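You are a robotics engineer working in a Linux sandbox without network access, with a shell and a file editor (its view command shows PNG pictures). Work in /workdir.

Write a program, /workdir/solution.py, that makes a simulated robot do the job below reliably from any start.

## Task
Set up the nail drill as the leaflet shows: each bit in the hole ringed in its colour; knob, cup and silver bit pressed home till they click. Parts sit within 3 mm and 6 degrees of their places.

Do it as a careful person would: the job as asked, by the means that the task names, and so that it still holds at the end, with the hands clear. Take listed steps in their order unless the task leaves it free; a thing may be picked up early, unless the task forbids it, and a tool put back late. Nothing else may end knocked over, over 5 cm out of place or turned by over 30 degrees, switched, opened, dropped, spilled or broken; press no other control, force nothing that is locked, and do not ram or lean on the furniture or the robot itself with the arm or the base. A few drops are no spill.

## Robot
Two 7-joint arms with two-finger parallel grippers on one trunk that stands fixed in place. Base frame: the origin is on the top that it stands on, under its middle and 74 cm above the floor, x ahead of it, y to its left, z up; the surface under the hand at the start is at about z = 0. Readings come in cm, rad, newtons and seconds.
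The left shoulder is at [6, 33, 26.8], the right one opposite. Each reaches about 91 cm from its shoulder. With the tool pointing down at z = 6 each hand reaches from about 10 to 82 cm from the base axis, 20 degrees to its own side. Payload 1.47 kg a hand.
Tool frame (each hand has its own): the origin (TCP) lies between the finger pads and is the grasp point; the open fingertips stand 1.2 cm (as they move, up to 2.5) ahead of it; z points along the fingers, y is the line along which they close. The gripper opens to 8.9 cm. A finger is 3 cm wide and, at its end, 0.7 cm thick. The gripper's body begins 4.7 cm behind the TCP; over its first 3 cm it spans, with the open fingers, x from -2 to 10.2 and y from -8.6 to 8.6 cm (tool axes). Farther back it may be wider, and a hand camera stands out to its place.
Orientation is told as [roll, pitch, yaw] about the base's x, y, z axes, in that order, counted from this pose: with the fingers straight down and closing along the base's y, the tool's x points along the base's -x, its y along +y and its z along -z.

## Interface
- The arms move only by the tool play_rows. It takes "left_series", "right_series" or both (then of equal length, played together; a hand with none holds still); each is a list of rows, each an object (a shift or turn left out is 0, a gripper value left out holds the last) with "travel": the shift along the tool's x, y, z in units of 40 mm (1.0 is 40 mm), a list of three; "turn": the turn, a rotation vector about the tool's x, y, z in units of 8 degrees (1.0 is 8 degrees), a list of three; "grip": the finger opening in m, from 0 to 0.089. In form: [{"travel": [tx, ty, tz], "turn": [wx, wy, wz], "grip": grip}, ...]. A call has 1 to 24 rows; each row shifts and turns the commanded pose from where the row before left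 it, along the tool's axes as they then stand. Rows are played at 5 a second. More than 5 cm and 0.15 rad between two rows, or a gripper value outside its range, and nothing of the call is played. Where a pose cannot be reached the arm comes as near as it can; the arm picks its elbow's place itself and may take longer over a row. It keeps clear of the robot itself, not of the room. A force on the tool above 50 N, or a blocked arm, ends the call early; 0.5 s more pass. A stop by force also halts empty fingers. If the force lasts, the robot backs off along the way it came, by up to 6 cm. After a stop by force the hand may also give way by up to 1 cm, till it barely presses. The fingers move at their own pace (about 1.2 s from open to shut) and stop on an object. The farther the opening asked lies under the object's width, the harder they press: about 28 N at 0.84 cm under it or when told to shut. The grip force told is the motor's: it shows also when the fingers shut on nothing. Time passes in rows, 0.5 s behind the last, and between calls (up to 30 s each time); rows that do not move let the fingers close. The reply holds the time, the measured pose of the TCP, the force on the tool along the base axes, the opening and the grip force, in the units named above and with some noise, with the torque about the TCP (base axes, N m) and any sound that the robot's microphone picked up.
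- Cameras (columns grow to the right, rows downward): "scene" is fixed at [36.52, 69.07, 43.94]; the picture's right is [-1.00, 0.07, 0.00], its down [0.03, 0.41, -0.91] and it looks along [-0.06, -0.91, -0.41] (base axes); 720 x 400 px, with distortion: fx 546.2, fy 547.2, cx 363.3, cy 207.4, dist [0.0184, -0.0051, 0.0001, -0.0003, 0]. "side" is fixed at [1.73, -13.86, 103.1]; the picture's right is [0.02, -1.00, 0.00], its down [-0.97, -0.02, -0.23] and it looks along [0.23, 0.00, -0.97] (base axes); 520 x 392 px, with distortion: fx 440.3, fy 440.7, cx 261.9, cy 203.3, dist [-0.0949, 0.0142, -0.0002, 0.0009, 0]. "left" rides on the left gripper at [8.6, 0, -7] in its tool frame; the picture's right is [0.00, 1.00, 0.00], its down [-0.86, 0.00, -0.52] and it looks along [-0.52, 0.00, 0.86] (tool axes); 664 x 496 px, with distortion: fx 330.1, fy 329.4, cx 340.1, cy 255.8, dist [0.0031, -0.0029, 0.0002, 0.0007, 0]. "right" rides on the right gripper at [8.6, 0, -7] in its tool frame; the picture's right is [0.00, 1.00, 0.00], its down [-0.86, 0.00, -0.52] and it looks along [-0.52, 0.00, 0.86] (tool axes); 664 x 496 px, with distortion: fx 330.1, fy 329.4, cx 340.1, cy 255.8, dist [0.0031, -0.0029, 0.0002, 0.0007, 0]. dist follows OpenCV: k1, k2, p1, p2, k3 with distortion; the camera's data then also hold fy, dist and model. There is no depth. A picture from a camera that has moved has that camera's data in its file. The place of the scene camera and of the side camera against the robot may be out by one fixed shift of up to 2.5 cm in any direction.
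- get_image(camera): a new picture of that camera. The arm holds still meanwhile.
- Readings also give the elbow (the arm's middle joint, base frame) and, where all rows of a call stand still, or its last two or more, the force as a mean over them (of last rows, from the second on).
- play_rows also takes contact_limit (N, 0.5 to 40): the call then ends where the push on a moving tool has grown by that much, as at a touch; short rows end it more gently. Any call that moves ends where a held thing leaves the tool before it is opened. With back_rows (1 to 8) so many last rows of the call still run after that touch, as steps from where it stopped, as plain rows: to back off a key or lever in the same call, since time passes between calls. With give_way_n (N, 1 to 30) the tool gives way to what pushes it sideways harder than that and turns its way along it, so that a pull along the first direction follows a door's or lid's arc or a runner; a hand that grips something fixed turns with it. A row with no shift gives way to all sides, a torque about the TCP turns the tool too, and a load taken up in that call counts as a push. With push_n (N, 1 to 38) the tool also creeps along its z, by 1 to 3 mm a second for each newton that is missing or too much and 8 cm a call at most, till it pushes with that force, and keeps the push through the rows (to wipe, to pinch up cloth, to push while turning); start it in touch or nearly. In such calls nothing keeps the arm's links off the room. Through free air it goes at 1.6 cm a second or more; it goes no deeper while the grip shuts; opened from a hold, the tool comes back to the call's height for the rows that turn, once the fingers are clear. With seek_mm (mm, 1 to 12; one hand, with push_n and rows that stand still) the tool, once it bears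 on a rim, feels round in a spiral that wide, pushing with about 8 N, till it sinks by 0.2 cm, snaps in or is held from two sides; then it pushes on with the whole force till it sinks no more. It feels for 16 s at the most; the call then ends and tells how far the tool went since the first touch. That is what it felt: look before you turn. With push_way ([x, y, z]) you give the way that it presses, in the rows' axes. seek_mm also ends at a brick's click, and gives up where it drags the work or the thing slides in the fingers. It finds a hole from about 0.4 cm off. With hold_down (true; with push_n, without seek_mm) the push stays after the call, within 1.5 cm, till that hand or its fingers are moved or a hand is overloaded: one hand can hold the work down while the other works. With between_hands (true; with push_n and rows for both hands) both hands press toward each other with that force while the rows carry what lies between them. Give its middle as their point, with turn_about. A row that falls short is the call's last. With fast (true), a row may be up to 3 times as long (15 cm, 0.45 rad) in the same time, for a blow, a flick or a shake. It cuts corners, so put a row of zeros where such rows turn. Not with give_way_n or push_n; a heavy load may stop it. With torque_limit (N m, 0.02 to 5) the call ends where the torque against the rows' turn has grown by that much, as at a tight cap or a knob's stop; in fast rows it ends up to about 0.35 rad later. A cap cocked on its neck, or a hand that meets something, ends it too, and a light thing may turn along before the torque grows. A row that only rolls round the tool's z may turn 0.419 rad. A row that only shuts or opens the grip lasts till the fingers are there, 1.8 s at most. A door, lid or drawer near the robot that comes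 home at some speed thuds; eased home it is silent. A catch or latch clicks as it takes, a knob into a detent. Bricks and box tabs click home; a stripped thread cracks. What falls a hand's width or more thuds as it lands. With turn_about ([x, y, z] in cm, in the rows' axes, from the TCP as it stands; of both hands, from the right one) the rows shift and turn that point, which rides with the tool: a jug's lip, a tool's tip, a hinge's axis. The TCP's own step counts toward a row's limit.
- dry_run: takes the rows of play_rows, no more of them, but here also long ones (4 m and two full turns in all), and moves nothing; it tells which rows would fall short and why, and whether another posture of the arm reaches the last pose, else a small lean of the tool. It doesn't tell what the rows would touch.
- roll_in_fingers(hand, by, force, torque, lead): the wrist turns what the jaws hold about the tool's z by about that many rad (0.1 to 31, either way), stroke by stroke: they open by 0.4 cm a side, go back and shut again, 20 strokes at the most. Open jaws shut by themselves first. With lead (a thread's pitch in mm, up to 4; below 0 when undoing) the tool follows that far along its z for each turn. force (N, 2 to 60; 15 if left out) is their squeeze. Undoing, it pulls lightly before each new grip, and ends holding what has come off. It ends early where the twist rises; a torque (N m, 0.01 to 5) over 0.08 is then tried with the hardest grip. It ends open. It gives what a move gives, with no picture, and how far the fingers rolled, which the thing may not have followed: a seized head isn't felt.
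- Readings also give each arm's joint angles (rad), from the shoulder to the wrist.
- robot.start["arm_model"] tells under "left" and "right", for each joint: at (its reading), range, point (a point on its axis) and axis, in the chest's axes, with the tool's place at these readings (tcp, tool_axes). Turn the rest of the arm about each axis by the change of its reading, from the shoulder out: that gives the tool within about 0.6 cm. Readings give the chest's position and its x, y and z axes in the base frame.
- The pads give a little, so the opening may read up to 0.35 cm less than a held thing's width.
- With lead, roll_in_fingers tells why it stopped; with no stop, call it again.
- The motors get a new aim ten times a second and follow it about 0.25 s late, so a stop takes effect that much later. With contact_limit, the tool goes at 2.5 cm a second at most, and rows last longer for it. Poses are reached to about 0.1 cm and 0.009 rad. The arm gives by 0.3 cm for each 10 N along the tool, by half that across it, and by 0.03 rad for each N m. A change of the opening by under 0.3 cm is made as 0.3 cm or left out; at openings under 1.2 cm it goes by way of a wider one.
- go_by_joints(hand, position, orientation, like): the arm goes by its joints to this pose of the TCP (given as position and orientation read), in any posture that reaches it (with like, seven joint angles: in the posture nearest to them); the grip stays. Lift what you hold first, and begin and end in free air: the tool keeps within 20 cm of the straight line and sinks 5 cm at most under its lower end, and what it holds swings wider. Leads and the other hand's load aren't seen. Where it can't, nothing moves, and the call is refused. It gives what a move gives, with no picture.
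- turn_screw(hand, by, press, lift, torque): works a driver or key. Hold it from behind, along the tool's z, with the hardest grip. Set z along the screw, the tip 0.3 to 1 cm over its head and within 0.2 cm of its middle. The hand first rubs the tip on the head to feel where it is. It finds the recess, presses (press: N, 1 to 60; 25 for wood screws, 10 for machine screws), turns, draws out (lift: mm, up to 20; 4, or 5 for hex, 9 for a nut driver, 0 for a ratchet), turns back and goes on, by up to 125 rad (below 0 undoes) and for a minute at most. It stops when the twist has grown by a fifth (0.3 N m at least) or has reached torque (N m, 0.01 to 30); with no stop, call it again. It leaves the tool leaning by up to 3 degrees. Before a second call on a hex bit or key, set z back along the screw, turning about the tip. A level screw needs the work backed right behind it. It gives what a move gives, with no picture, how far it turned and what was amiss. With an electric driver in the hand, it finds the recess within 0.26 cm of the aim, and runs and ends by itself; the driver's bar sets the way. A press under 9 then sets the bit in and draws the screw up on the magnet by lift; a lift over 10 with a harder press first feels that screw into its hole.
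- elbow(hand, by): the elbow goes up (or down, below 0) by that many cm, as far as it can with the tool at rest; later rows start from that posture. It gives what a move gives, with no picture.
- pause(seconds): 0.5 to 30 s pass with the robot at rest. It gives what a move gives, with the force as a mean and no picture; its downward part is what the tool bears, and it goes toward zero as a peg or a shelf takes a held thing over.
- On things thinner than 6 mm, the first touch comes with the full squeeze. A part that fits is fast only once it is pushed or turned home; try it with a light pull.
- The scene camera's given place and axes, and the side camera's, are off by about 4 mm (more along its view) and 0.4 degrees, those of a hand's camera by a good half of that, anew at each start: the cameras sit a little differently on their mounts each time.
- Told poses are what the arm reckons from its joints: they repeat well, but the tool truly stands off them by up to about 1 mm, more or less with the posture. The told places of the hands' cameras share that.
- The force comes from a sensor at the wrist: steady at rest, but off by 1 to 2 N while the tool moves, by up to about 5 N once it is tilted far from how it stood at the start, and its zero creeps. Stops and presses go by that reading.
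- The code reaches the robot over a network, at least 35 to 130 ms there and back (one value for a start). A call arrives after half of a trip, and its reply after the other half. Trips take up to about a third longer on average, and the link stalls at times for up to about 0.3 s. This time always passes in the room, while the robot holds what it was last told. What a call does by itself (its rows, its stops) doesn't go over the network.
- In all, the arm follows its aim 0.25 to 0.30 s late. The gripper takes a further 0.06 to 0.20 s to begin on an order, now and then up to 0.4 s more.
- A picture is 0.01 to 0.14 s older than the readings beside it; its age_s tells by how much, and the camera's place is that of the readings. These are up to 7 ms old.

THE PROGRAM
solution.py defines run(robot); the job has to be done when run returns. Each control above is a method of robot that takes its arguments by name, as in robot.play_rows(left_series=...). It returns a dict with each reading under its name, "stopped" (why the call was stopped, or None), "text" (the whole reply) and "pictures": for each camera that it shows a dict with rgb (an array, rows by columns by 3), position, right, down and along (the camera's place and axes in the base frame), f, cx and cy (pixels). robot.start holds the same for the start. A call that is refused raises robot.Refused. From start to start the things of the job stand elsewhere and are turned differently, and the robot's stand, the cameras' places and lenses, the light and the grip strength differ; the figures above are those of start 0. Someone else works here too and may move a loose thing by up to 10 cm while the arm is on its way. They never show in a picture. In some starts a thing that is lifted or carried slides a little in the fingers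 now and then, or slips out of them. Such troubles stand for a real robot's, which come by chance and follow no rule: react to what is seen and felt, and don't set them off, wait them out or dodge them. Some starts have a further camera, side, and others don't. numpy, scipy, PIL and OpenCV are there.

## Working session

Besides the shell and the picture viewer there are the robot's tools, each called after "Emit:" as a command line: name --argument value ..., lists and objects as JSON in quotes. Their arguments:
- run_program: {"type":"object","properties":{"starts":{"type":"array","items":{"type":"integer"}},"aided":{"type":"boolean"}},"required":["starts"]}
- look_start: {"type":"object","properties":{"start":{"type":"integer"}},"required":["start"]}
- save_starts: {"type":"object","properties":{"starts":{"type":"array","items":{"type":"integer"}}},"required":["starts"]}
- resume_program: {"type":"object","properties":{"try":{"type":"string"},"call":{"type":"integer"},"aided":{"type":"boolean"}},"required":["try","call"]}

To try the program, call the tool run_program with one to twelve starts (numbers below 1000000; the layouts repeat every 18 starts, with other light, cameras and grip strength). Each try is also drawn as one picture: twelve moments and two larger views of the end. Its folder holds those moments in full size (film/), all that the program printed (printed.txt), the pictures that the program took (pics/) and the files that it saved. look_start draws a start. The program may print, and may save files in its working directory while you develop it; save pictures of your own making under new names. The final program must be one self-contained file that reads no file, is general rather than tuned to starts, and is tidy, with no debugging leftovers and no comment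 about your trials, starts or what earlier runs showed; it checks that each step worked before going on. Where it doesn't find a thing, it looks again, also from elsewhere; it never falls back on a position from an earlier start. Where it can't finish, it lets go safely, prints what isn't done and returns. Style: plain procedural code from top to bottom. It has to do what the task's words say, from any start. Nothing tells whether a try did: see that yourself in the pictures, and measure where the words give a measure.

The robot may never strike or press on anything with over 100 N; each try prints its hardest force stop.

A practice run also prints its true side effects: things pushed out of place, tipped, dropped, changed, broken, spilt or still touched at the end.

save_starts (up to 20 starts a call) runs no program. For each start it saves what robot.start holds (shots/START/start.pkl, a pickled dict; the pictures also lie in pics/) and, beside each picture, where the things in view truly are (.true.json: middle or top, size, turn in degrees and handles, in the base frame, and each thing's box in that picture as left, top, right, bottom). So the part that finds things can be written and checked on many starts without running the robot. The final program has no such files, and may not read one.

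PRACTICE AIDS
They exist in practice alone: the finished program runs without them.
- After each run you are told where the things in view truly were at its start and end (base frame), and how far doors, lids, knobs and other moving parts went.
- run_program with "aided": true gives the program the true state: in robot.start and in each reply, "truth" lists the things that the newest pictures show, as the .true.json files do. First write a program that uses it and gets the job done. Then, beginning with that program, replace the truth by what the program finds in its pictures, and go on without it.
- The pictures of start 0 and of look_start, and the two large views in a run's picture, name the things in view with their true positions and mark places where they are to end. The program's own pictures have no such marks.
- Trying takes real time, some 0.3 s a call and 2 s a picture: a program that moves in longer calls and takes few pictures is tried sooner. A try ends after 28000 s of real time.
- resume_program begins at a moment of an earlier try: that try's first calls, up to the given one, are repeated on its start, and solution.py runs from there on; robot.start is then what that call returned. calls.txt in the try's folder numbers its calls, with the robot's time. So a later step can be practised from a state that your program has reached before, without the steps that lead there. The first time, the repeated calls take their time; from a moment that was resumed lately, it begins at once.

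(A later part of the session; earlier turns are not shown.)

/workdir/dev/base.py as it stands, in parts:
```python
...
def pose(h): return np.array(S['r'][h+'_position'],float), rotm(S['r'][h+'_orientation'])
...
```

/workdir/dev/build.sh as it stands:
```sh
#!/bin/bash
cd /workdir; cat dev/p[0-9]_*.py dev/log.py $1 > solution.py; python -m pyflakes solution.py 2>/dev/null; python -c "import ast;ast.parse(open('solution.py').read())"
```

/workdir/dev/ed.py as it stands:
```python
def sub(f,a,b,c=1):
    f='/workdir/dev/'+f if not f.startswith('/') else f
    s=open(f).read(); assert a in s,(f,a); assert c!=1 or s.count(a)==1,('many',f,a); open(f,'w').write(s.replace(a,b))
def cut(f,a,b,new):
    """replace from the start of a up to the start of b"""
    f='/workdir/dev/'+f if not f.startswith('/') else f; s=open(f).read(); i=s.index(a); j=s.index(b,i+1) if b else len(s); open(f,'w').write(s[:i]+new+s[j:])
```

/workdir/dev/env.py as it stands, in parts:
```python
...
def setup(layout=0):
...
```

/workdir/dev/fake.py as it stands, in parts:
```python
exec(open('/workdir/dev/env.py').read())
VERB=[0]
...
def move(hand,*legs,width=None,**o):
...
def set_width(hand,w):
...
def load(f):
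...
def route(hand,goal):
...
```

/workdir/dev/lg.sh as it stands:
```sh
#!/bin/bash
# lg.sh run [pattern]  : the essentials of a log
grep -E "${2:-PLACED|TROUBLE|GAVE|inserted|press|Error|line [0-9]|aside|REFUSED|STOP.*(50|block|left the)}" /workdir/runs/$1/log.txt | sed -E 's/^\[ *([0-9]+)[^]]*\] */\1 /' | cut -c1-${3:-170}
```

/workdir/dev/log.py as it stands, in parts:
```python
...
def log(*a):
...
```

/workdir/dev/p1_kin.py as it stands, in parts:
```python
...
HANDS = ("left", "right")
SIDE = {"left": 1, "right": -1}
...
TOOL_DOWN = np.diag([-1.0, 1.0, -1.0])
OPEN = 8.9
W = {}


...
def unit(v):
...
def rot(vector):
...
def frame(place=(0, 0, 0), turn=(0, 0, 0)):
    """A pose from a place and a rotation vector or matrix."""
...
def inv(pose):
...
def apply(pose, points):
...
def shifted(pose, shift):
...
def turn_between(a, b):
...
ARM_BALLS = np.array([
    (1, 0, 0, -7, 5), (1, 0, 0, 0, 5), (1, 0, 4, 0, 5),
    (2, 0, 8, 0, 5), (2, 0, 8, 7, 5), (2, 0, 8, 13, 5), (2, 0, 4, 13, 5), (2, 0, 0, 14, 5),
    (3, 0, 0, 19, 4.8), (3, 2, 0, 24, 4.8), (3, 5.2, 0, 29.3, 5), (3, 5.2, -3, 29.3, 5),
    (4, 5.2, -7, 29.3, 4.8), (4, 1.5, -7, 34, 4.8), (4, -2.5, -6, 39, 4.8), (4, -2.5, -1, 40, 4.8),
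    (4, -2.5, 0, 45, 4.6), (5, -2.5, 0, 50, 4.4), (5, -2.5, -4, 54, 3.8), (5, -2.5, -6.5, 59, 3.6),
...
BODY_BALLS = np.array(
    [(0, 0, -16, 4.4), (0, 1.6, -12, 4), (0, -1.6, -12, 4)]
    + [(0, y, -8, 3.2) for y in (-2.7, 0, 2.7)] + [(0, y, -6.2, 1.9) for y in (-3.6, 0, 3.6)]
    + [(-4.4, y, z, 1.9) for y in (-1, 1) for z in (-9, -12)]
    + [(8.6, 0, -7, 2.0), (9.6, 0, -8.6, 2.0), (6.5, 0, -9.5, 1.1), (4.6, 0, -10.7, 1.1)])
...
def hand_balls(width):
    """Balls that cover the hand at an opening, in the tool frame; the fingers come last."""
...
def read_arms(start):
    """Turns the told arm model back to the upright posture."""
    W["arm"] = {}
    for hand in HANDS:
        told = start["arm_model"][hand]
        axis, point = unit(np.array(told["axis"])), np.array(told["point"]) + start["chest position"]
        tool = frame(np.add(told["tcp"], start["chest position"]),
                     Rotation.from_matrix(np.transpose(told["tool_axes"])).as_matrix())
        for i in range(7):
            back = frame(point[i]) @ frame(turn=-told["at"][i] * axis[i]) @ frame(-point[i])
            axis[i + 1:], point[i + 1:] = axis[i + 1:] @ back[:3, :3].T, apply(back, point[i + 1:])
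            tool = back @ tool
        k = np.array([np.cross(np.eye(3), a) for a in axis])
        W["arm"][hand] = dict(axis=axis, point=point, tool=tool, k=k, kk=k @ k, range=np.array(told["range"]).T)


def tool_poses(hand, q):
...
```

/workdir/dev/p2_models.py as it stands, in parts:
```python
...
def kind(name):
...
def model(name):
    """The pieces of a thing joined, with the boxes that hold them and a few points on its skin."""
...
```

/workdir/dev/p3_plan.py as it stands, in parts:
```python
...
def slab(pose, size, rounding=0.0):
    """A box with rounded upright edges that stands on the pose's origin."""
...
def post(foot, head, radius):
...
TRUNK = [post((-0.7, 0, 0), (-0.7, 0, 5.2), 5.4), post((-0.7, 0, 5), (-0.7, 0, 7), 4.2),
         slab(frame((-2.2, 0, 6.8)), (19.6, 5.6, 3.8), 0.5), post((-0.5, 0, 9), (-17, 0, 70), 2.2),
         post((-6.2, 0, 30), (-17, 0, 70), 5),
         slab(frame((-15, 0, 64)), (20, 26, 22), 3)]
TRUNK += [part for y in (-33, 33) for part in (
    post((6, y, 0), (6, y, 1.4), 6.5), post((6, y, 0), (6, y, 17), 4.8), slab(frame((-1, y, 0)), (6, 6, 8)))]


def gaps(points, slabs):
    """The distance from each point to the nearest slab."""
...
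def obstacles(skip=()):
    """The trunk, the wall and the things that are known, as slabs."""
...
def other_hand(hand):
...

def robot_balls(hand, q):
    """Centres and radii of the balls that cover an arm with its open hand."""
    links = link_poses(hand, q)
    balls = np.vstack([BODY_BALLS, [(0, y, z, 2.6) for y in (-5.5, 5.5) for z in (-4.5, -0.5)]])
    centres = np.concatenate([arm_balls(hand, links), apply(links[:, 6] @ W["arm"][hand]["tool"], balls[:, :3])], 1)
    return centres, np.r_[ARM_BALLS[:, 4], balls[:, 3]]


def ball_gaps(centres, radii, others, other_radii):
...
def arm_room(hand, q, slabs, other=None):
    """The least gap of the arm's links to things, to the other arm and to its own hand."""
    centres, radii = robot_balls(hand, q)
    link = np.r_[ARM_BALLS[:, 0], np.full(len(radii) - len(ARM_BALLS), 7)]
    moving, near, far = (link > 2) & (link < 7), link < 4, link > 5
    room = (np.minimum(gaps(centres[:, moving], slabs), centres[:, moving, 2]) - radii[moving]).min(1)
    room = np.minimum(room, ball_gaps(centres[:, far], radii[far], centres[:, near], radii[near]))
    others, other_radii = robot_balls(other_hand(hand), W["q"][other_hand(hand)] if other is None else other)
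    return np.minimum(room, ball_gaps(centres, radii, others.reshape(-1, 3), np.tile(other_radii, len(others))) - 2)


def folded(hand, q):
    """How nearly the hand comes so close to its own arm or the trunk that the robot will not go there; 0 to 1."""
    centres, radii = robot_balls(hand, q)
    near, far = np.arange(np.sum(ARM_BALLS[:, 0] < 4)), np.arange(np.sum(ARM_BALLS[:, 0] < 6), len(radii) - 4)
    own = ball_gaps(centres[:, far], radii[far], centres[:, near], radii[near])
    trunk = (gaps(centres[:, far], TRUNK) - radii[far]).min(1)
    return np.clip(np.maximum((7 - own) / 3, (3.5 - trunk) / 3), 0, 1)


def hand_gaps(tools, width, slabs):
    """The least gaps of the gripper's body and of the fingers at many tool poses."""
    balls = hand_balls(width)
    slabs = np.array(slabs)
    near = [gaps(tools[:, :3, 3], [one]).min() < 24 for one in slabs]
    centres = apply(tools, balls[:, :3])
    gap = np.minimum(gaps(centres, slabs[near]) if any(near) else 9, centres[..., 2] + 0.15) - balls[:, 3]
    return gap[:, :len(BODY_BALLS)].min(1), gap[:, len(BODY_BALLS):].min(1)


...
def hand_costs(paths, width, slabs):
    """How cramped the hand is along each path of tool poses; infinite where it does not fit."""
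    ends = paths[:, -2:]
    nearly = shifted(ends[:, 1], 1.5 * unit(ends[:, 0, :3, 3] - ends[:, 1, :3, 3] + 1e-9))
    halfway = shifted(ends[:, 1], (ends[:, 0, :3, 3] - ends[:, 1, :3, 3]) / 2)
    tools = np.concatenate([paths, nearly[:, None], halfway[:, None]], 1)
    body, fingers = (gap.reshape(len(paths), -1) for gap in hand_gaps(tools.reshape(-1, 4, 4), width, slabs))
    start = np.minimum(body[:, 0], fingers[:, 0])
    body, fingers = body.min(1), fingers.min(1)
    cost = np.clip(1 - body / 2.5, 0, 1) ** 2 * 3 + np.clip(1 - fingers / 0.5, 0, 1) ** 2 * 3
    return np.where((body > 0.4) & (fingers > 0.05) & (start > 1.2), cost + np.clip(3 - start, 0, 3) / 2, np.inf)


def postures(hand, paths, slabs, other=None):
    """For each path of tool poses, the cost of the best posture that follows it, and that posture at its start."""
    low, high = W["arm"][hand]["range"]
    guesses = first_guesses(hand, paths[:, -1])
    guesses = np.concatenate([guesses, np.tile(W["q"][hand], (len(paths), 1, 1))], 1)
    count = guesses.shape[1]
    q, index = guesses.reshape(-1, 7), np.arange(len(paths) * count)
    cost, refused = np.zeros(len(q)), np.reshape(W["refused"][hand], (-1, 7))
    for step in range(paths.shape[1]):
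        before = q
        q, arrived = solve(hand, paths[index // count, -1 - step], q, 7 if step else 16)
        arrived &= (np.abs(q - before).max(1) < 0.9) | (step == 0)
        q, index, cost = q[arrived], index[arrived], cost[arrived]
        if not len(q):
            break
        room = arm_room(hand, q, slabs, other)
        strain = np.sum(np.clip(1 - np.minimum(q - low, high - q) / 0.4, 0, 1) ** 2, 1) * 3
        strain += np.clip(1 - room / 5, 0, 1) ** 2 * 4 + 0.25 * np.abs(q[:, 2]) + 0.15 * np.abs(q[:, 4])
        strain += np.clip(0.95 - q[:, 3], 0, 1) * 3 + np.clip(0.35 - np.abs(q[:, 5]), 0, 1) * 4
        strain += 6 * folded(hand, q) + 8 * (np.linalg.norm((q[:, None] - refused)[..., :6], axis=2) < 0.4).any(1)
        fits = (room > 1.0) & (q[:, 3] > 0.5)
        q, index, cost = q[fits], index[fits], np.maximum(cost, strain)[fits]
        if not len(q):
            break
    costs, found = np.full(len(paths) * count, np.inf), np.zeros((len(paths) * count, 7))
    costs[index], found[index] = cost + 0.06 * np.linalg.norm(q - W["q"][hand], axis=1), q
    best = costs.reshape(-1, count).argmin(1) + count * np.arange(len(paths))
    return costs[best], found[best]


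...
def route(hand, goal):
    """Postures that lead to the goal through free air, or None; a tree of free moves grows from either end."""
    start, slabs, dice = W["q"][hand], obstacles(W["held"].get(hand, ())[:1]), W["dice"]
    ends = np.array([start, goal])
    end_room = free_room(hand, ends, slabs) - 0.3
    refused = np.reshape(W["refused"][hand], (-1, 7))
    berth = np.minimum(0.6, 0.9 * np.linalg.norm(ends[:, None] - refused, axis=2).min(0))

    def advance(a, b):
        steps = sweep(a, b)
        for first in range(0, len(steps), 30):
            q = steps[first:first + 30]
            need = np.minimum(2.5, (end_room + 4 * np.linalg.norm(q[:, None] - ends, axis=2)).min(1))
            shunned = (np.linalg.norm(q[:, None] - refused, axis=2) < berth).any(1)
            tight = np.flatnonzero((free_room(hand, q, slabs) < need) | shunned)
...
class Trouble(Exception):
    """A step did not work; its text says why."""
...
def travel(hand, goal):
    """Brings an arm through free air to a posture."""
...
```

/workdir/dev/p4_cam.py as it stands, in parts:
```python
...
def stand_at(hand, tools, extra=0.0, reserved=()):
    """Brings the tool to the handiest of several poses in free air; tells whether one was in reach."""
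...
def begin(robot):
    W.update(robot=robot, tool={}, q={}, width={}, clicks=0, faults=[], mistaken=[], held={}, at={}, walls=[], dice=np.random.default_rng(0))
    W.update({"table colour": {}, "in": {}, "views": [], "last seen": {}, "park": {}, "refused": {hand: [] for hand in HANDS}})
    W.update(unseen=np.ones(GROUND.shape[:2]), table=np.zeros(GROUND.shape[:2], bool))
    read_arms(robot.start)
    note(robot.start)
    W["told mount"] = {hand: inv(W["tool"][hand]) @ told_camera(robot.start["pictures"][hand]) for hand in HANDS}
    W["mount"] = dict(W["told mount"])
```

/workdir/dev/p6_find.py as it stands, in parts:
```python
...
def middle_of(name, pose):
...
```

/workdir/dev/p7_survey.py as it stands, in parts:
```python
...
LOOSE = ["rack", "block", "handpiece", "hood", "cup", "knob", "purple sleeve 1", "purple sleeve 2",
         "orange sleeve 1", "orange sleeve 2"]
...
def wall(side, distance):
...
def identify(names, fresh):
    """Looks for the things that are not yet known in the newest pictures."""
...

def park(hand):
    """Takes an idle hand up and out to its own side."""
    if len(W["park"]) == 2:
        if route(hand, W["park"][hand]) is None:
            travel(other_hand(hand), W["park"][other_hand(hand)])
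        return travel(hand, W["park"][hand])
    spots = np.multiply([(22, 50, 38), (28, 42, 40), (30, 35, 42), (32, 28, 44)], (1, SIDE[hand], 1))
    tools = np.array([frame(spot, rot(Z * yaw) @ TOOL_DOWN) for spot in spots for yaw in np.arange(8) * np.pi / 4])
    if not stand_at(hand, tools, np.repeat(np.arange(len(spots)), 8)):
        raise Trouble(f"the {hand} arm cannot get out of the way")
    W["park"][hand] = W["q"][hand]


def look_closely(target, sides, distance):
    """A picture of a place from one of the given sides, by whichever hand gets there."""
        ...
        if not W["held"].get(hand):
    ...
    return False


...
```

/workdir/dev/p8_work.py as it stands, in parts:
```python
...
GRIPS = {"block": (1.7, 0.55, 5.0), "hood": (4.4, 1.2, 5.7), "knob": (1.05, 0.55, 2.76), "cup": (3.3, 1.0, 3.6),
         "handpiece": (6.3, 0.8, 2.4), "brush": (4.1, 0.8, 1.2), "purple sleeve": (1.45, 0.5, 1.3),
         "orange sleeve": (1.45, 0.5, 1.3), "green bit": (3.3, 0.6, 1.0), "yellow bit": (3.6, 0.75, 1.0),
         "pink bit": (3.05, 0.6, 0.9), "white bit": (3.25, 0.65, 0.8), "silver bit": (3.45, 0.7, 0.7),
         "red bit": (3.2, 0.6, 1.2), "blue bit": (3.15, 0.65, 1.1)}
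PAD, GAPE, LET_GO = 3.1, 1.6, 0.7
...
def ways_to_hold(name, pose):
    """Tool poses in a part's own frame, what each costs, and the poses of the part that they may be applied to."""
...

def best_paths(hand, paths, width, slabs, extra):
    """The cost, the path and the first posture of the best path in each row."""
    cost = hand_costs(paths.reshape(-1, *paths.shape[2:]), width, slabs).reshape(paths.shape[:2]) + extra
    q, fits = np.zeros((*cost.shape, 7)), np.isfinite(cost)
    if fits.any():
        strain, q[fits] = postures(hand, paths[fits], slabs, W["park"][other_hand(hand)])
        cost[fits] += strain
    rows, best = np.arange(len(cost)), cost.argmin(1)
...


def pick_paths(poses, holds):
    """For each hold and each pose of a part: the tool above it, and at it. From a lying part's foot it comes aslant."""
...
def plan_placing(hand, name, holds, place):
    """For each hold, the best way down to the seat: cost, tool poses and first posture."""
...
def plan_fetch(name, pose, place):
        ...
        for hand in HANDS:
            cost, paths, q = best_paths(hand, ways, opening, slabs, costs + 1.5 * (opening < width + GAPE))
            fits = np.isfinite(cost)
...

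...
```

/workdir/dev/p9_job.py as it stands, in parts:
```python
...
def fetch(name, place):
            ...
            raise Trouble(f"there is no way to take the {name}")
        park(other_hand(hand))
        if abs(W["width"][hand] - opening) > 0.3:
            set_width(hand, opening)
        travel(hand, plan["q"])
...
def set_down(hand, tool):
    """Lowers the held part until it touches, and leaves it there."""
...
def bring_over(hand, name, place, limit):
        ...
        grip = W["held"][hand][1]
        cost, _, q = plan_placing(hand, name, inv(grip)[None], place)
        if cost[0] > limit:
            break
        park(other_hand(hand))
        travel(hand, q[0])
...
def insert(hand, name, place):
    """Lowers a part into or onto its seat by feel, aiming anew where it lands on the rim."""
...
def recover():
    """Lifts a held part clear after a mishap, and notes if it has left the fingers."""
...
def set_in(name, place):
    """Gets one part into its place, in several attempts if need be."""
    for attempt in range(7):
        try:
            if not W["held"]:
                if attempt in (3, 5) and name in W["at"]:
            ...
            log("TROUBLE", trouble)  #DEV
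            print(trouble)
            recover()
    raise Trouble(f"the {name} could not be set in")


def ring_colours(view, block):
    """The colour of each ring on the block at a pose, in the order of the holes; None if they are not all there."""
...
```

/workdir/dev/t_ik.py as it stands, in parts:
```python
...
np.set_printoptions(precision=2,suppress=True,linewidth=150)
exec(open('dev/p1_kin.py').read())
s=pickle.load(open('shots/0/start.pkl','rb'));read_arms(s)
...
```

```bash
cd /workdir && cat > /tmp/e.py <<'EOF'
import sys; sys.path.insert(0,'/workdir/dev')
from ed import *
sub('p1_kin.py','''        W["arm"][hand] = dict(axis=axis, point=point, tool=tool, k=k, kk=k @ k, range=np.array(told["range"]).T)
''','''        W["arm"][hand] = dict(axis=axis, point=point, tool=tool, k=k, kk=k @ k, range=np.array(told["range"]).T)
        W["arm"][hand]["range"][1, 3] -= ELBOW_RESERVE
''')
sub('p1_kin.py','''OPEN = 8.9
''','''OPEN = 8.9
ELBOW_RESERVE = 0.1
''')
sub('p3_plan.py','''TRUNK += [part for y in (-33, 33) for part in (
    post((6, y, 0), (6, y, 1.4), 6.5), post((6, y, 0), (6, y, 17), 4.8), slab(frame((-1, y, 0)), (6, 6, 8)))]
''','''COLUMNS = [post((6, y, 0), (6, y, 17), 4.8) for y in (-33, 33)]
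TRUNK += COLUMNS + [part for y in (-33, 33) for part in (post((6, y, 0), (6, y, 1.4), 6.5), slab(frame((-1, y, 0)), (6, 6, 8)))]
''')
cut('p3_plan.py','def folded(','def hand_gaps(','')
sub('p3_plan.py','''    room = np.minimum(room, ball_gaps(centres[:, far], radii[far], centres[:, near], radii[near]))
''','''    room = np.minimum(room, 1.5 * ball_gaps(centres[:, far], radii[far], centres[:, near], radii[near]) - 2.3)
''')
sub('p3_plan.py','''    moving, near, far = (link > 2) & (link < 7), link < 4, link > 5
''','''    moving, near, far = (link > 2) & (link < 7), link < 4, (link > 5) & (radii != FINGER_SWEEP)
''')
sub('p3_plan.py','''[(0, y, z, 2.6) for y in (-5.5, 5.5)''','''[(0, y, z, FINGER_SWEEP) for y in (-5.5, 5.5)''')
sub('p3_plan.py','''def robot_balls(''','''FINGER_SWEEP = 2.6


def robot_balls(''')
sub('p3_plan.py','''        strain += 6 * folded(hand, q) + 8 *''','''        strain += 8 *''')
sub('p3_plan.py','''    start = np.minimum(body[:, 0], fingers[:, 0])
    body, fingers = body.min(1), fingers.min(1)
    cost = np.clip(1 - body / 2.5, 0, 1) ** 2 * 3 + np.clip(1 - fingers / 0.5, 0, 1) ** 2 * 3
    return np.where((body > 0.4) & (fingers > 0.05) & (start > 1.2), cost + np.clip(3 - start, 0, 3) / 2, np.inf)
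''','''    start = np.minimum(body[:, 0], fingers[:, 0])
    body, fingers, balls = body.min(1), fingers.min(1), hand_balls(width)
    column = (gaps(apply(ends.reshape(-1, 4, 4), balls[:, :3]), COLUMNS) - balls[:, 3]).reshape(len(paths), -1).min(1)
    cost = 3 * np.sum(np.clip([1 - body / 2.5, 1 - fingers / 0.5, (4.2 - column) / 1.3], 0, 9) ** 2, 0)
    fits = (body > 0.4) & (fingers > 0.05) & (start > 1.2) & (column > 2.4)
    return np.where(fits, cost + np.clip(3 - start, 0, 3) / 2, np.inf)
''')
sub('p3_plan.py','''    refused = np.reshape(W["refused"][hand], (-1, 7))
    berth''','''    if end_room[1] < -0.8:
        return None
    refused = np.reshape(W["refused"][hand], (-1, 7))
    berth''')
EOF
python /tmp/e.py && cat > dev/t40.py <<'EOF'
exec(open('/workdir/dev/fake.py').read())
# near-base picks: costs per hand and other-arm posture
def tucked(hand):
    q = W["park"][hand]
    return np.array([1.9, 0, q[0] + q[2] - 1.9, 1.25, 0, 1.9, q[6]])
for d in sys.argv[1:]:
    setup(int(d.split('start')[1])); load(sorted(glob.glob(f'/workdir/runs/{d}/c0*.pkl'))[0]); W['refused']={h:[] for h in HANDS}
    for n,p in list(W['at'].items()):
        if n in('leaflet','base','rest','rack'): continue
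        if gaps(apply(p,model(n)['edge']),COLUMNS).min()>8: continue
        holds,costs,poses=ways_to_hold(n,p); ways=pick_paths(poses,holds); slabs=obstacles((n,)); width=GRIPS[kind(n)][2]
        print(d,n,middle_of(n,p).round(1))
        for hand in HANDS:
            o=other_hand(hand); pk=W['park'][o]
            for other in (pk,tucked(o)):
                W['park'][o]=other
                cost,paths,q=best_paths(hand,ways,width+GAPE,slabs,costs[:,None]); W['park'][o]=pk
                if np.isfinite(cost).any():
                    i=cost.argmin(); print('    ',hand[0],'T' if other is not pk else 'P',np.sort(cost)[:4].round(1),'hold',i,q[i].round(1))
                if SIDE[hand]*p[1,3]>0: break
EOF
OMP_NUM_THREADS=1 python dev/t40.py 020_start5 020_start8 020_start9 020_start16 020_start17 020_start13 019_start2 019_start6
```

```text
020_start5 block [ 7.1 19.2  1.7]
     l P [3.  3.4 4.5 6.5] hold 7 [ 1.  -0.4  0.2  2.9  0.3  1.2  0.1]
     r P [2.8 3.6 4.3 inf] hold 7 [ 1.5  0.3 -0.   2.3  1.1  0.4  1.4]
     r T [1.8 2.5 3.6 3.6] hold 3 [1.3 0.3 0.3 2.2 0.2 0.5 2.2]
020_start5 orange sleeve 2 [ 17.2 -37.2   0.9]
     l P [3.3 4.2 4.7 inf] hold 4 [ 0.9  1.2  0.7  0.9 -0.1  1.2  1.6]
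     l T [3.2 4.1 4.3 4.7] hold 4 [1.1 1.1 0.3 0.9 0.3 1.2 1.4]
     r P [2.9 3.1 3.6 4.4] hold 2 [ 1.3 -0.9 -1.3  2.8  2.3 -1.1 -1.9]
020_start5 purple sleeve 2 [  4.2 -24.2   0.9]
     l T [8.7 inf inf inf] hold 4 [ 0.7  0.6  0.9  2.2 -1.5  0.4 -1.9]
     r P [8.5 inf inf inf] hold 4 [ 2.6 -1.  -1.1  3.  -0.6  1.5  0.6]
020_start8 block [  9.3 -14.6   1.7]
     l P [2.5 3.  4.3 4.7] hold 4 [ 1.8  0.2 -0.3  2.4  0.4  0.3  2.6]
     l T [0.9 2.  2.5 4.2] hold 0 [ 2.1  0.3 -0.6  2.2  0.2  0.7  2.7]
     r P [2.6 3.  3.4 4.2] hold 4 [ 1.4 -0.5  0.   3.   0.   1.   0. ]
020_start8 purple sleeve 1 [ 15.2 -28.4   0.9]
     l T [6.  7.9 inf inf] hold 4 [ 1.6  0.5 -0.2  2.   1.1  0.4  1.7]
     r P [6.4 7.9 inf inf] hold 4 [ 1.5 -0.8 -0.8  3.  -0.6  1.4  0.2]
020_start9 purple sleeve 1 [ 16.1 -31.5   0.9]
     l P [5.5 inf inf inf] hold 4 [1.1 1.1 0.2 0.8 0.3 1.5 1.1]
     l T [ 4.3 11.2  inf  inf] hold 4 [1.1 1.1 0.2 0.8 0.3 1.5 1.1]
     r P [4.5 6.6 inf inf] hold 4 [-0.  -0.6 -0.   3.   0.1  1.2  0.1]
020_start9 purple sleeve 2 [ 14.1 -43.2   0.9]
     r P [2.1 2.9 3.4 3.6] hold 2 [ 0.8 -0.7 -1.3  2.8  2.4 -1.  -2.2]
020_start9 knob [  3.1 -44.2   0.9]
     r P [3.8 4.5 5.7 inf] hold 2 [-0.2 -0.9 -1.3  2.8  2.4 -1.  -1.9]
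020_start16 purple sleeve 1 [ 16.3 -33.9   0.9]
     l P [5.9 6.7 inf inf] hold 4 [ 1.3  0.9 -0.1  1.2  0.6  1.2  1.2]
     l T [4.8 6.2 inf inf] hold 4 [ 1.3  0.9 -0.1  1.2  0.6  1.2  1.2]
     r P [ 3.6  5.3 11.3  inf] hold 4 [-0.1 -0.5  0.   3.   0.   1.2  0. ]
020_start16 purple sleeve 2 [  9.4 -24.5   0.9]
     l T [ 8. inf inf inf] hold 4 [ 1.6  0.4 -0.1  2.1  1.1  0.4  1.6]
     r P [ 8.1 12.3  inf  inf] hold 4 [ 1.1 -0.6  0.   3.   0.   1.2  0. ]
020_start17 block [12.6 17.5  1.7]
     l P [1.3 1.4 3.1 3.2] hold 1 [ 2.5 -0.6 -1.   2.8  2.4 -0.8 -2.8]
     r P [7.6 inf inf inf] hold 10 [ 2.2  0.4 -0.7  2.7 -0.2 -0.6  0.4]
     r T [0.8 1.3 1.8 1.9] hold 1 [ 0.4  0.7  1.2  2.  -0.8  1.  -2.5]
020_start17 knob [ 17.7 -32.4   0.8]
     l P [4.6 inf inf inf] hold 4 [ 1.3  0.9 -0.1  1.2  0.6  1.1  1.2]
     l T [3.8 4.1 6.2 8.8] hold 4 [ 1.3  0.9 -0.1  1.2  0.6  1.1  1.2]
     r P [3.6 4.5 5.5 8.5] hold 2 [ 1.7 -0.9 -1.3  2.8  2.3 -1.1 -1.9]
020_start13 cup [ 10.9 -18.5   1.8]
     l P [1.4 3.8 3.9 inf] hold 6 [ 1.2  0.4  0.   2.1  0.7  0.8 -2.1]
     l T [0.5 0.5 0.5 1.1] hold 6 [ 1.2  0.4  0.   2.1  0.7  0.8 -2.1]
     r P [1.8 1.9 2.5 3.9] hold 10 [ 0.9  0.  -0.1  2.7 -2.9 -0.7  0.4]
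020_start13 orange sleeve 1 [ 17.9 -35.6   0.9]
     l P [3.4 3.9 4.5 4.5] hold 4 [ 0.8  0.9  0.7  1.4 -0.1  0.7  1.9]
     l T [2.7 3.3 4.4 4.5] hold 4 [1.2 0.8 0.1 1.4 0.6 0.8 1.6]
     r P [2.4 3.3 3.5 4.6] hold 2 [ 1.4 -0.7 -1.3  2.8  2.5 -1.  -2.3]
020_start13 blue bit [14.  24.   0.4]
     l P [2.6 3.2 3.4 3.4] hold 20 [-1.6  0.8  1.8  2.9 -0.4  1.3 -2.3]
     r T [2.3 2.4 2.6 2.7] hold 17 [1.1 0.7 0.3 1.6 0.3 1.  1.1]
019_start2 cup [18.6 27.7  1.8]
     l P [2.4 2.8 3.1 4.3] hold 12 [ 1.8 -0.9 -1.1  2.9  2.3 -0.9 -1.2]
     r T [2.2 2.4 2.9 3. ] hold 12 [1.3 0.7 0.1 1.4 0.1 1.1 0.8]
019_start2 blue bit [14.6 40.   0.4]
     l P [4.3 inf inf inf] hold 1 [-0.7  0.6 -0.8  2.5 -2.6 -1.1 -0.4]
019_start6 block [ 9.3 15.7  1.7]
     l P [3.2 3.4 5.8 9.6] hold 5 [ 0.9 -0.7  0.6  3.   0.3  1.   2.6]
     r P [6.3 inf inf inf] hold 9 [ 1.9  0.2 -0.3  2.6  0.1 -0.2  0. ]
     r T [1.1 2.3 4.9 inf] hold 0 [ 0.4  0.6  1.2  2.1 -0.8  0.9 -2.5]
019_start6 orange sleeve 1 [ 15.7 -28.3   0.9]
     l T [4.7 6.3 inf inf] hold 4 [ 0.4  0.9  1.1  2.  -1.3  0.4 -2.7]
     r P [4.  5.6 8.8 9.9] hold 4 [ 1.7 -1.2 -1.5  2.8  2.4 -1.2 -1.4]
```

```bash
cd /workdir && cat > dev/t41.py <<'EOF'
exec(open('/workdir/dev/env.py').read())
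R=[]
for s in (0,18,36):
    for r in pickle.load(open(f'/workdir/runs/021_start{s}/edge.pkl','rb')):
        h=r['hand']; n=len(r['qs'])-1
        if r['k']==0 and 5<r['reached']<n and r['qs'][r['reached']+1][3]<3.0:
            T=tool_poses(h,np.array(r['qs'][r['reached']:r['reached']+2]))
            b=hand_balls(2.9); g=gaps(apply(T,b[:,:3]),COLUMNS)-b[:,3]
            nb=len(BODY_BALLS)
            c=np.array([6,33*SIDE[h],0]); d=unit((c-T[1,:3,3])*(1,1,0))@T[1,:3,:3]
            cen,rr=robot_balls(h,np.array(r['qs'][r['reached']:r['reached']+2])); link=np.r_[ARM_BALLS[:,0],np.full(len(rr)-len(ARM_BALLS),7)]
            far=(link>5)&(rr!=2.6); own=ball_gaps(cen[:,far],rr[far],cen[:,link<4],rr[link<4])
            print(h[0],'fing',g[:,nb:].min(1).round(1),'body',g[:,:nb].min(1).round(1),'own',own.round(1),'tcp',gaps(T[:,:3,3],COLUMNS).round(1),'dir',d.round(2),'z',T[1,2,3].round(1))
EOF
python dev/t41.py | sort -t'[' -k5
```

```text
l fing [10.9 11.3] body [12.1 12.5] own [11.9 12.3] tcp [18.5 18.8] dir [-0.22  0.97 -0.07] z 8.9
l fing [2.  1.5] body [5.2 4.8] own [4.6 4.1] tcp [5.2 4.7] dir [ 0.48 -0.34  0.81] z 8.6
l fing [2.6 2.1] body [3.4 3. ] own [2.3 1.8] tcp [5.2 4.7] dir [ 0.68 -0.02  0.73] z 9.0
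r fing [2.  1.5] body [4.9 4.5] own [4.7 4.2] tcp [5.2 4.7] dir [-0.51 -0.72  0.48] z 8.9
l fing [1.9 1.4] body [5.8 5.3] own [5.5 5. ] tcp [5.2 4.7] dir [-0.63 -0.49  0.6 ] z 8.9
r fing [2.1 1.6] body [4.  3.6] own [2.9 2.4] tcp [5.2 4.7] dir [0.61 0.25 0.75] z 9.0
r fing [2.  1.5] body [3.4 3. ] own [2.3 1.8] tcp [5.2 4.7] dir [0.63 0.39 0.67] z 8.9
l fing [2.3 1.8] body [4.3 3.9] own [3.5 3. ] tcp [5.6 5.1] dir [0.53 0.55 0.65] z 8.7
l fing [2.6 2.1] body [5.  4.5] own [4.3 3.8] tcp [5.6 5.1] dir [0.57 0.22 0.79] z 8.8
r fing [2.4 1.9] body [7.1 6.7] own [5.1 4.7] tcp [5.7 5.2] dir [ 0.21 -0.66  0.72] z 8.9
l fing [2.4 1.9] body [5.8 5.3] own [5.  4.5] tcp [5.7 5.2] dir [ 0.29 -0.77  0.57] z 9.0
l fing [2.4 1.9] body [5.7 5.2] own [5.1 4.6] tcp [5.7 5.2] dir [ 0.3  -0.76  0.58] z 8.7
r fing [2.3 1.8] body [6.1 5.6] own [1.1 0.7] tcp [5.7 5.2] dir [ 0.41 -0.47  0.78] z 8.9
r fing [2.4 1.9] body [4.  3.5] own [3.  2.5] tcp [5.7 5.2] dir [ 0.55 -0.58  0.6 ] z 8.9
r fing [2.7 2.2] body [6.3 5.8] own [6.1 5.6] tcp [5.7 5.2] dir [-0.73  0.28  0.62] z 9.0
r fing [2.7 2.2] body [6.  5.5] own [5.7 5.2] tcp [5.7 5.2] dir [-0.73 -0.33  0.61] z 8.9
l fing [2.9 2.4] body [6.1 5.6] own [5.7 5.2] tcp [5.7 5.2] dir [-0.77  0.16  0.62] z 8.9
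r fing [2.9 2.4] body [5.4 4.9] own [5.  4.5] tcp [5.7 5.2] dir [-0.8  -0.24  0.56] z 8.9
r fing [2.4 1.9] body [6.  5.6] own [5.4 4.9] tcp [5.7 5.2] dir [0.42 0.49 0.77] z 8.8
r fing [2.9 2.4] body [5.8 5.3] own [5.1 4.6] tcp [5.7 5.2] dir [0.51 0.07 0.85] z 8.9
l fing [3.  2.5] body [2.2 1.8] own [1.  0.5] tcp [5.7 5.2] dir [0.79 0.13 0.6 ] z 9.0
r fing [2.9 2.4] body [5.2 4.8] own [4.4 3.9] tcp [6.2 5.7] dir [ 0.56 -0.39  0.73] z 8.9
l fing [2.9 2.4] body [5.4 4.9] own [5.1 4.6] tcp [6.2 5.7] dir [-0.59 -0.67  0.44] z 8.9
l fing [2.2 1.8] body [1.7 1.2] own [1.3 0.9] tcp [6.2 5.7] dir [-0.69  0.72  0.07] z 9.0
l fing [2.8 2.3] body [5.8 5.4] own [0.4 0.2] tcp [6.2 5.7] dir [0.41 0.65 0.64] z 9.0
l fing [3.  2.5] body [2.6 2.2] own [1.6 1.2] tcp [6.2 5.7] dir [0.67 0.58 0.46] z 9.0
l fing [3.4 2.9] body [4.3 3.8] own [3.3 2.8] tcp [6.2 5.7] dir [0.68 0.13 0.72] z 9.0
l fing [3.2 2.7] body [3.6 3.2] own [2.7 2.2] tcp [6.2 5.7] dir [0.7  0.23 0.67] z 8.8
l fing [3.3 2.8] body [6.4 6. ] own [5.7 5.2] tcp [6.7 6.2] dir [ 0.45 -0.55  0.71] z 8.9
r fing [4.2 3.7] body [1.6 1.3] own [0.7 0.2] tcp [6.7 6.2] dir [ 0.86 -0.1   0.5 ] z 9.0
l fing [4.4 3.9] body [2.4 2. ] own [1.5 1. ] tcp [7.2 6.7] dir [ 0.83 -0.22  0.51] z 8.9
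l fing [4.4 3.9] body [6.5 6. ] own [0.7 0.4] tcp [7.2 6.7] dir [0.58 0.06 0.81] z 8.9
l fing [4.7 4.2] body [2.9 2.4] own [2.1 1.7] tcp [7.7 7.2] dir [0.79 0.4  0.45] z 8.9
l fing [5.3 4.8] body [2.1 1.7] own [1.3 0.8] tcp [7.7 7.2] dir [0.88 0.04 0.47] z 8.9
r fing [5.3 4.8] body [6.6 6.1] own [0.6 0.3] tcp [8.2 7.7] dir [0.64 0.15 0.76] z 8.9
```

```bash
cd /workdir && cat > dev/x3.py <<'EOF'


def run(robot):
    begin(robot)
    W["walls"] = [slab(frame((62, 0, 0)), (44, 300, 29)), slab(frame((50, 0, 0)), (54, 300, 8)), slab(frame((0, 0, 0)), (200, 300, 6)), wall(X, 70)]
    for hand in HANDS:
        move(hand, (shifted(W["tool"][hand], Z * max(1, 40 - W["tool"][hand][2, 3])), 4))
    for hand in HANDS:
        park(hand)
        set_width(hand, 2.9)
    centre = np.array((6, -33, 0.0))
    for hand in ("left", "right"):
        o = other_hand(hand)
        park(hand)
        q = W["park"][o]
        travel(o, np.array([1.9, 0, q[0] + q[2] - 1.9, 1.25, 0, 1.9, q[6]]) if hand == "left" else q)
        for b in (0.0, 0.6, 1.2, 1.75):
            for tilt in (15, 30, -60):
                out = rot(Z * b) @ X
                R = rot(Z * b) @ rot(Y * np.radians(abs(tilt))) @ TOOL_DOWN @ rot(Z * np.pi * (tilt > 0))
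                top = frame(centre + 15 * out + 11 * Z, R)
                low = frame(centre + 13 * out + 3.2 * Z, R)
                slabs = obstacles()
                c, q = postures(hand, np.array([[top, top]]), slabs)
                if not np.isfinite(c[0]):
                    log("RES", hand, b, tilt, "no posture")
                    continue
                try:
                    travel(hand, q[0])
                except Trouble as t:
                    log("RES", hand, b, tilt, t)
                    continue
                poses = [W["tool"][hand], low] + [shifted(low, -0.25 * i * out) for i in range(1, 23)]
                rows = []
                for a, c in zip(poses, poses[1:]):
                    ch = inv(a) @ c
                    rows.append({"travel": (ch[:3, 3] / 4).tolist(), "turn": (turn_between(np.eye(4), ch) / np.radians(8)).tolist()})
                r = W["robot"].r.dry_run(**{hand + "_series": rows})
                bl = hand_balls(2.9)
                g = (gaps(apply(np.array(poses[1:]), bl[:, :3]), COLUMNS) - bl[:, 3])
                log("RES", hand, b, tilt, "cam z", (low @ W["mount"][hand])[2, 3].round(1), "tip z", (apply(low, bl[:, :3])[:, 2] - bl[:, 3]).min().round(1), "gap0", g[0, len(BODY_BALLS):].min().round(2), g[0, :len(BODY_BALLS)].min().round(2), r["text"][:400].replace("\n", " / "))
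EOF
dev/build.sh dev/x3.py
```

```text
(no output)
```

Emit:
run_program --starts '[0]'

```text
start 0: the program ran to its end; ended at 97 s after 67 calls; force stops 0; side effects: none; picture: runs/022_start0/film.png
truly, at the start (base frame, cm): bit block middle [19.1, 13.6, 1.7], turned -96.0 degrees; green bullet bit middle [36.4, 12.8, 3.0], turned 91.0 degrees; yellow barrel bit middle [36.2, 22.4, 2.8], turned 91.0 degrees; pink cone bit middle [36.5, 6.4, 2.8], turned 91.0 degrees; blue ball bit middle [6.2, -7.1, 0.4], turned 63.0 degrees; white flame bit middle [36.4, 9.6, 2.8], turned 91.0 degrees; red drum bit middle [62.1, 4.4, 0.6], turned -24.0 degrees; wire brush middle [36.5, 3.3, 3.7], turned 91.0 degrees; orange sanding sleeve middle [39.8, -20.1, 1.0], turned 155.0 degrees; orange sanding sleeve middle [19.6, -16.3, 1.0], turned 48.0 degrees; purple sanding sleeve middle [15.2, -20.1, 1.0], turned 161.0 degrees; purple sanding sleeve middle [22.6, -47.7, 1.0], turned 38.0 degrees; clear hood middle [46.0, 12.8, 2.8], turned -81.0 degrees; drill handpiece middle [38.2, -36.1, 1.8], turned -21.0 degrees; speed knob middle [17.9, -52.0, 0.9], turned 120.0 degrees; charging cup middle [14.1, -8.6, 1.8], turned -48.0 degrees
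truly, at the end (base frame, cm): bit block middle [19.1, 13.6, 1.7], turned -96.0 degrees; green bullet bit middle [36.4, 12.8, 3.0], turned 91.0 degrees; yellow barrel bit middle [36.2, 22.4, 2.8], turned 91.0 degrees; pink cone bit middle [36.5, 6.4, 2.8], turned 91.0 degrees; blue ball bit middle [6.2, -7.1, 0.4], turned 63.0 degrees; white flame bit middle [36.4, 9.6, 2.8], turned 91.0 degrees; red drum bit middle [62.1, 4.4, 0.6], turned -24.0 degrees; wire brush middle [36.5, 3.3, 3.7], turned 91.0 degrees; orange sanding sleeve middle [39.8, -20.1, 1.0], turned 155.0 degrees; orange sanding sleeve middle [19.6, -16.3, 1.0], turned 48.0 degrees; purple sanding sleeve middle [15.2, -20.1, 1.0], turned 161.0 degrees; purple sanding sleeve middle [22.6, -47.7, 1.0], turned 38.0 degrees; clear hood middle [46.0, 12.8, 2.8], turned -81.0 degrees; drill handpiece middle [38.2, -36.1, 1.8], turned -21.0 degrees; speed knob middle [17.9, -52.0, 0.9], turned 120.0 degrees; charging cup middle [14.1, -8.6, 1.8], turned -48.0 degrees
```

```bash
cd /workdir && dev/build.sh; dev/lg.sh 022_start0 RES 330
```

```text
11 RES left 0.0 15 cam z 7.8 tip z 0.5 gap0 6.24 4.42 left hand would fall short: row 13, 14, 15, 16, 17, 18, 19, 20, 21, 22, 23 (row 13: the arm would meet the robot's body; short by 0.5 cm and 0.0 rad; no clear posture reaches the last pose from here)
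15 RES left 0.0 30 cam z 5.0 tip z 0.4 gap0 5.85 7.03 left hand would fall short: row 15, 16, 17, 18, 19, 20, 21, 22, 23 (row 15: the arm would meet the robot's body; short by 0.5 cm and 0.0 rad; no clear posture reaches the last pose from here)
15 RES left 0.0 -60 no posture
19 RES left 0.6 15 cam z 7.8 tip z 0.5 gap0 6.24 4.42 left hand would fall short: row 14, 15, 16, 17, 18, 19, 20, 21, 22, 23 (row 14: the arm would meet the robot's body; short by 0.4 cm and 0.0 rad; no clear posture reaches the last pose from here)
21 RES left 0.6 30 cam z 5.0 tip z 0.4 gap0 5.85 7.03 left hand would fall short: row 15, 16, 17, 18, 19, 20, 21, 22, 23 (row 15: the arm would meet the robot's body; short by 0.3 cm and 0.0 rad; no clear posture reaches the last pose from here)
21 RES left 0.6 -60 no posture
23 RES left 1.2 15 cam z 7.8 tip z 0.5 gap0 6.24 4.42 left hand would fall short: row 17, 18, 19, 20, 21, 22, 23 (row 17: the arm would meet the robot's body; short by 0.5 cm and 0.0 rad; no clear posture reaches the last pose from here)
25 RES left 1.2 30 cam z 5.0 tip z 0.4 gap0 5.85 7.03 left hand would fall short: row 18, 19, 20, 21, 22, 23 (row 18: the arm would meet the robot's body; short by 0.3 cm and 0.0 rad; no clear posture reaches the last pose from here)
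28 RES left 1.2 -60 cam z 14.2 tip z 0.7 gap0 5.52 7.96 left hand would fall short: row 15, 16, 17, 18, 19, 20, 21, 22, 23 (row 15: the arm would meet the robot's body; short by 0.5 cm and 0.0 rad; no clear posture reaches the last pose from here)
31 RES left 1.75 15 cam z 7.8 tip z 0.5 gap0 6.24 4.42 left hand would fall short: row 15, 16, 17, 18, 19, 20, 21, 22, 23 (row 15: the arm would meet the robot's body; short by 0.4 cm and 0.0 rad; no clear posture reaches the last pose from here)
31 RES left 1.75 30 no posture
31 RES left 1.75 -60 no posture
37 RES right 0.0 15 cam z 7.7 tip z 0.5 gap0 6.24 4.42 right hand would fall short: row 11, 12, 13, 14, 15, 16, 17, 18, 19, 20, 21, 22, 23 (row 11: the arm would meet the robot's body; short by 0.4 cm and 0.0 rad; no clear posture reaches the last pose from here)
39 RES right 0.0 30 cam z 4.9 tip z 0.4 gap0 5.85 7.03 right hand would fall short: row 15, 16, 17, 18, 19, 20, 21, 22, 23 (row 15: the arm would meet the robot's body; short by 0.5 cm and 0.0 rad; no clear posture reaches the last pose from here)
39 RES right 0.0 -60 no posture
42 RES right 0.6 15 cam z 7.7 tip z 0.5 gap0 6.24 4.42 right hand would fall short: row 13, 14, 15, 16, 17, 18, 19, 20, 21, 22, 23 (row 13: joint 4 at its end (1 is at the shoulder); short by 0.5 cm and 0.0 rad; no clear posture reaches the last pose from here)
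43 RES right 0.6 30 cam z 4.9 tip z 0.4 gap0 5.85 7.03 right hand would fall short: row 15, 16, 17, 18, 19, 20, 21, 22, 23 (row 15: the arm would meet the robot's body; short by 0.4 cm and 0.0 rad; no clear posture reaches the last pose from here)
43 RES right 0.6 -60 no posture
44 RES right 1.2 15 cam z 7.7 tip z 0.5 gap0 6.24 4.42 right hand would fall short: row 13, 14, 15, 16, 17, 18, 19, 20, 21, 22, 23 (row 13: joint 4 at its end (1 is at the shoulder); short by 0.5 cm and 0.0 rad; no clear posture reaches the last pose from here)
45 RES right 1.2 30 cam z 4.9 tip z 0.4 gap0 5.85 7.03 right hand would fall short: row 18, 19, 20, 21, 22, 23 (row 18: the arm would meet the robot's body; short by 0.3 cm and 0.0 rad; no clear posture reaches the last pose from here)
48 RES right 1.2 -60 cam z 14.1 tip z 0.7 gap0 5.52 7.96 right hand would fall short: row 14, 15, 16, 17, 18, 19, 20, 21, 22, 23 (row 14: the arm would meet the robot's body; short by 0.5 cm and 0.0 rad; no clear posture reaches the last pose from here)
51 RES right 1.75 15 cam z 7.7 tip z 0.5 gap0 6.24 4.42 right hand would fall short: row 12, 13, 14, 15, 16, 17, 18, 19, 20, 21, 22, 23 (row 12: the arm would meet the robot's body; short by 0.5 cm and 0.0 rad; no clear posture reaches the last pose from here)
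51 RES right 1.75 30 no posture
51 RES right 1.75 -60 no posture
```

```bash
cd /workdir && cat > /tmp/e.py <<'EOF'
import sys; sys.path.insert(0,'/workdir/dev')
from ed import *
cut('p7_survey.py','def park(hand):','def look_closely(','''def find_parking(hand):
    """Takes a hand up and out to its own side, where it will wait whenever it is idle."""
    spots = np.multiply([(22, 50, 38), (28, 42, 40), (30, 35, 42), (32, 28, 44)], (1, SIDE[hand], 1))
    tools = np.array([frame(spot, rot(Z * yaw) @ TOOL_DOWN) for spot in spots for yaw in np.arange(8) * np.pi / 4])
    if not stand_at(hand, tools, np.repeat(np.arange(len(spots)), 8)):
        raise Trouble(f"the {hand} arm cannot get out of the way")
    W["park"][hand] = W["q"][hand]


def idle_posture(hand, work):
    """How an arm waits while the other works at a place; if that is by its column, its shoulder turns away."""
    q = W["park"][hand]
    turned_away = np.array([1.9, 0, max(-2.8, q[0] + q[2] - 1.9), 1.1, 0, 2.1, q[6]])
    near = np.linalg.norm((work - W["arm"][hand]["point"][0])[:2]) < 19
    return turned_away if near and gaps(robot_balls(hand, turned_away)[0], W["walls"]).min() > 8 else q


def park(hand, work=np.zeros(3)):
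    """Takes an idle arm out of the way; the other one gives room if need be."""
    goal, other = idle_posture(hand, work), other_hand(hand)
    if arm_room(hand, goal, TRUNK)[0] < 2 or route(hand, goal) is None:
        travel(other, W["park"][other])
    travel(hand, goal)


''')
sub('p7_survey.py','''    for hand in HANDS:
        park(hand)
    identify(LOOSE''','''    for hand in HANDS:
        find_parking(hand)
    identify(LOOSE''')
sub('p8_work.py','''    q, fits = np.zeros((*cost.shape, 7)), np.isfinite(cost)
    if fits.any():
        strain, q[fits] = postures(hand, paths[fits], slabs, W["park"][other_hand(hand)])
''','''    for tool in W["failed"][hand]:
        off = np.linalg.norm((paths[:, :, 1] - tool)[..., :3, :] * (1, 1, 1, 0.15), axis=(2, 3))
        cost += 3 * np.exp(-(off / 0.6) ** 2)
    q, fits = np.zeros((*cost.shape, 7)), np.isfinite(cost)
    if fits.any():
        strain, q[fits] = postures(hand, paths[fits], slabs, idle_posture(other_hand(hand), work))
''')
sub('p8_work.py','def best_paths(hand, paths, width, slabs, extra):\n    """The cost, the path and the first posture of the best path in each row."""','def best_paths(hand, paths, width, slabs, extra, work=np.zeros(3)):\n    """The cost, the path and the first posture of the best path in each row; those that have failed cost more."""')
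sub('p8_work.py','costs + 1.5 * (opening < width + GAPE))','costs + 1.5 * (opening < width + GAPE), pose[:3, 3])')
sub('p9_job.py','''        park(other_hand(hand))
        if abs(W["width"][hand] - opening)''','''        W["trying"] = hand, plan["path"][1]
        park(other_hand(hand), W["at"][name][:3, 3])
        if abs(W["width"][hand] - opening)''')
sub('p9_job.py','''    park(other_hand(hand))
    travel(hand, plan["q"])
    set_down(''','''    W["trying"] = hand, plan["path"][1]
    park(other_hand(hand))
    travel(hand, plan["q"])
    set_down(''')
sub('p9_job.py','''        cost, _, q = plan_placing(hand, name, inv(grip)[None], place)
        if cost[0] > limit:
            break
''','''        cost, paths, q = plan_placing(hand, name, inv(grip)[None], place)
        if cost[0] > limit:
            break
        W["trying"] = hand, paths[0, 1]
''')
sub('p9_job.py','''    for attempt in range(7):
        try:
''','''    W["failed"] = {hand: [] for hand in HANDS}
    for attempt in range(10):
        try:
''')
sub('p9_job.py','''            print(trouble)
            recover()
''','''            print(trouble)
            if "trying" in W:
                hand, tool = W.pop("trying")
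                W["failed"][hand].append(tool)
            recover()
''')
sub('p4_cam.py','''"refused": {hand: [] for hand in HANDS}})
''','''"refused": {hand: [] for hand in HANDS}})
    W["failed"] = {hand: [] for hand in HANDS}
''')
EOF
python /tmp/e.py; dev/lg.sh 020_start12 'cup|TROUBLE|STOP.*(50|N\b)|handpiece' 170 | grep -vE "track|stopped in row" | head -50
```

```text
26 found handpiece 0.42 [78.74  8.17  1.79] z[ 1.   -0.04  0.  ] yaw87.8
26 found cup 0.56 [79.75 15.34  1.81] z[-1.    0.03  0.  ] yaw-91.5
463 plan cup left 2.0 5.2 [-1.02  0.    4.38] z[ 0.56  0.   -0.83] yaw180.0
469 recheck cup 0.82 [79.75 15.34  1.81] z[-1.    0.03  0.  ] yaw-91.5 -> [79.9  15.08  1.84] z[-1.    0.08  0.  ] yaw-94.4
493 PLACED cup 0.6 [-0.1  -0.02  0.04] z[0.01 0.04 1.  ] yaw-108.7
505 PLACED cup 0.52 [-0.1   0.03  0.06] z[0.   0.01 1.  ] yaw-108.7
516 PLACED cup 0.51 [-0.04  0.04  0.07] z[ 0.01 -0.    1.  ] yaw-108.7
516 plan handpiece left 0.5 4.0 [-1.84  0.    5.41] z[0.71 0.   0.71] yaw180.0
520 recheck handpiece 0.57 [78.74  8.17  1.79] z[ 1.   -0.04  0.  ] yaw87.8 -> [79.    8.1   1.85] z[ 1.   -0.04  0.  ] yaw87.4
524 aside handpiece 1.4 [ 28.02 -13.41   3.17] z[ 0.   -0.71 -0.71] yaw-90.2
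532 TROUBLE the handpiece has to be taken anew
532 plan handpiece left 1.1 4.0 [-1.93  0.    6.85] z[ 0.85  0.   -0.53] yaw0.0
537 recheck handpiece 0.67 [27.99 -8.03  1.25] z[ 0. -1. -0.] yaw48.6 -> [27.97 -8.    1.25] z[ 0.01 -1.   -0.  ] yaw48.8
598 TROUBLE the handpiece does not go in
664 TROUBLE the handpiece does not go in
727 TROUBLE the handpiece does not go in
793 TROUBLE the handpiece does not go in
865 PLACED handpiece 0.23 [-0.12  0.    0.04] z[ 0.01 -0.01  1.  ] yaw-0.0
870 PLACED handpiece 0.28 [-0.08  0.42 -0.91] z[ 0.09 -0.08  0.99] yaw0.1
875 PLACED handpiece 0.24 [-0.19  0.02  0.2 ] z[ 0.02 -0.    1.  ] yaw-0.0
875 TROUBLE the handpiece is not seen in its place
875 hunt ['handpiece'] [66.  10.   0.5]
879 hunt ['handpiece'] [ 62.  -10.    0.5]
883 hunt ['handpiece'] [ 74.  -12.    0.5]
885 hunt ['handpiece'] [42.  -8.   0.5]
887 hunt ['handpiece'] [66.  22.   0.5]
891 hunt ['handpiece'] [ 96.  -10.    0.5]
896 hunt ['handpiece'] [34.  20.   0.5]
901 hunt ['handpiece'] [ 32.  -16.    0.5]
905 hunt ['handpiece'] [98.  20.   0.5]
910 hunt ['handpiece'] [ 90.  -34.    0.5]
914 hunt ['handpiece'] [ 52.  -36.    0.5]
916 hunt ['handpiece'] [16.  12.   0.5]
920 hunt ['handpiece'] [ 68.  -18.    0.5]
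924 hunt ['handpiece'] [82.  28.   0.5]
929 hunt ['handpiece'] [ 10.  -14.    0.5]
934 hunt ['handpiece'] [64.   8.   0.5]
938 hunt ['handpiece'] [-4.  16.   0.5]
941 hunt ['handpiece'] [ 56.  -54.    0.5]
945 hunt ['handpiece'] [80.  44.   0.5]
951 hunt ['handpiece'] [52.   8.   0.5]
953 END ['the cup is not pressed home', 'the handpiece is not found', 'the silver bit has nothing to go into'] 4
```

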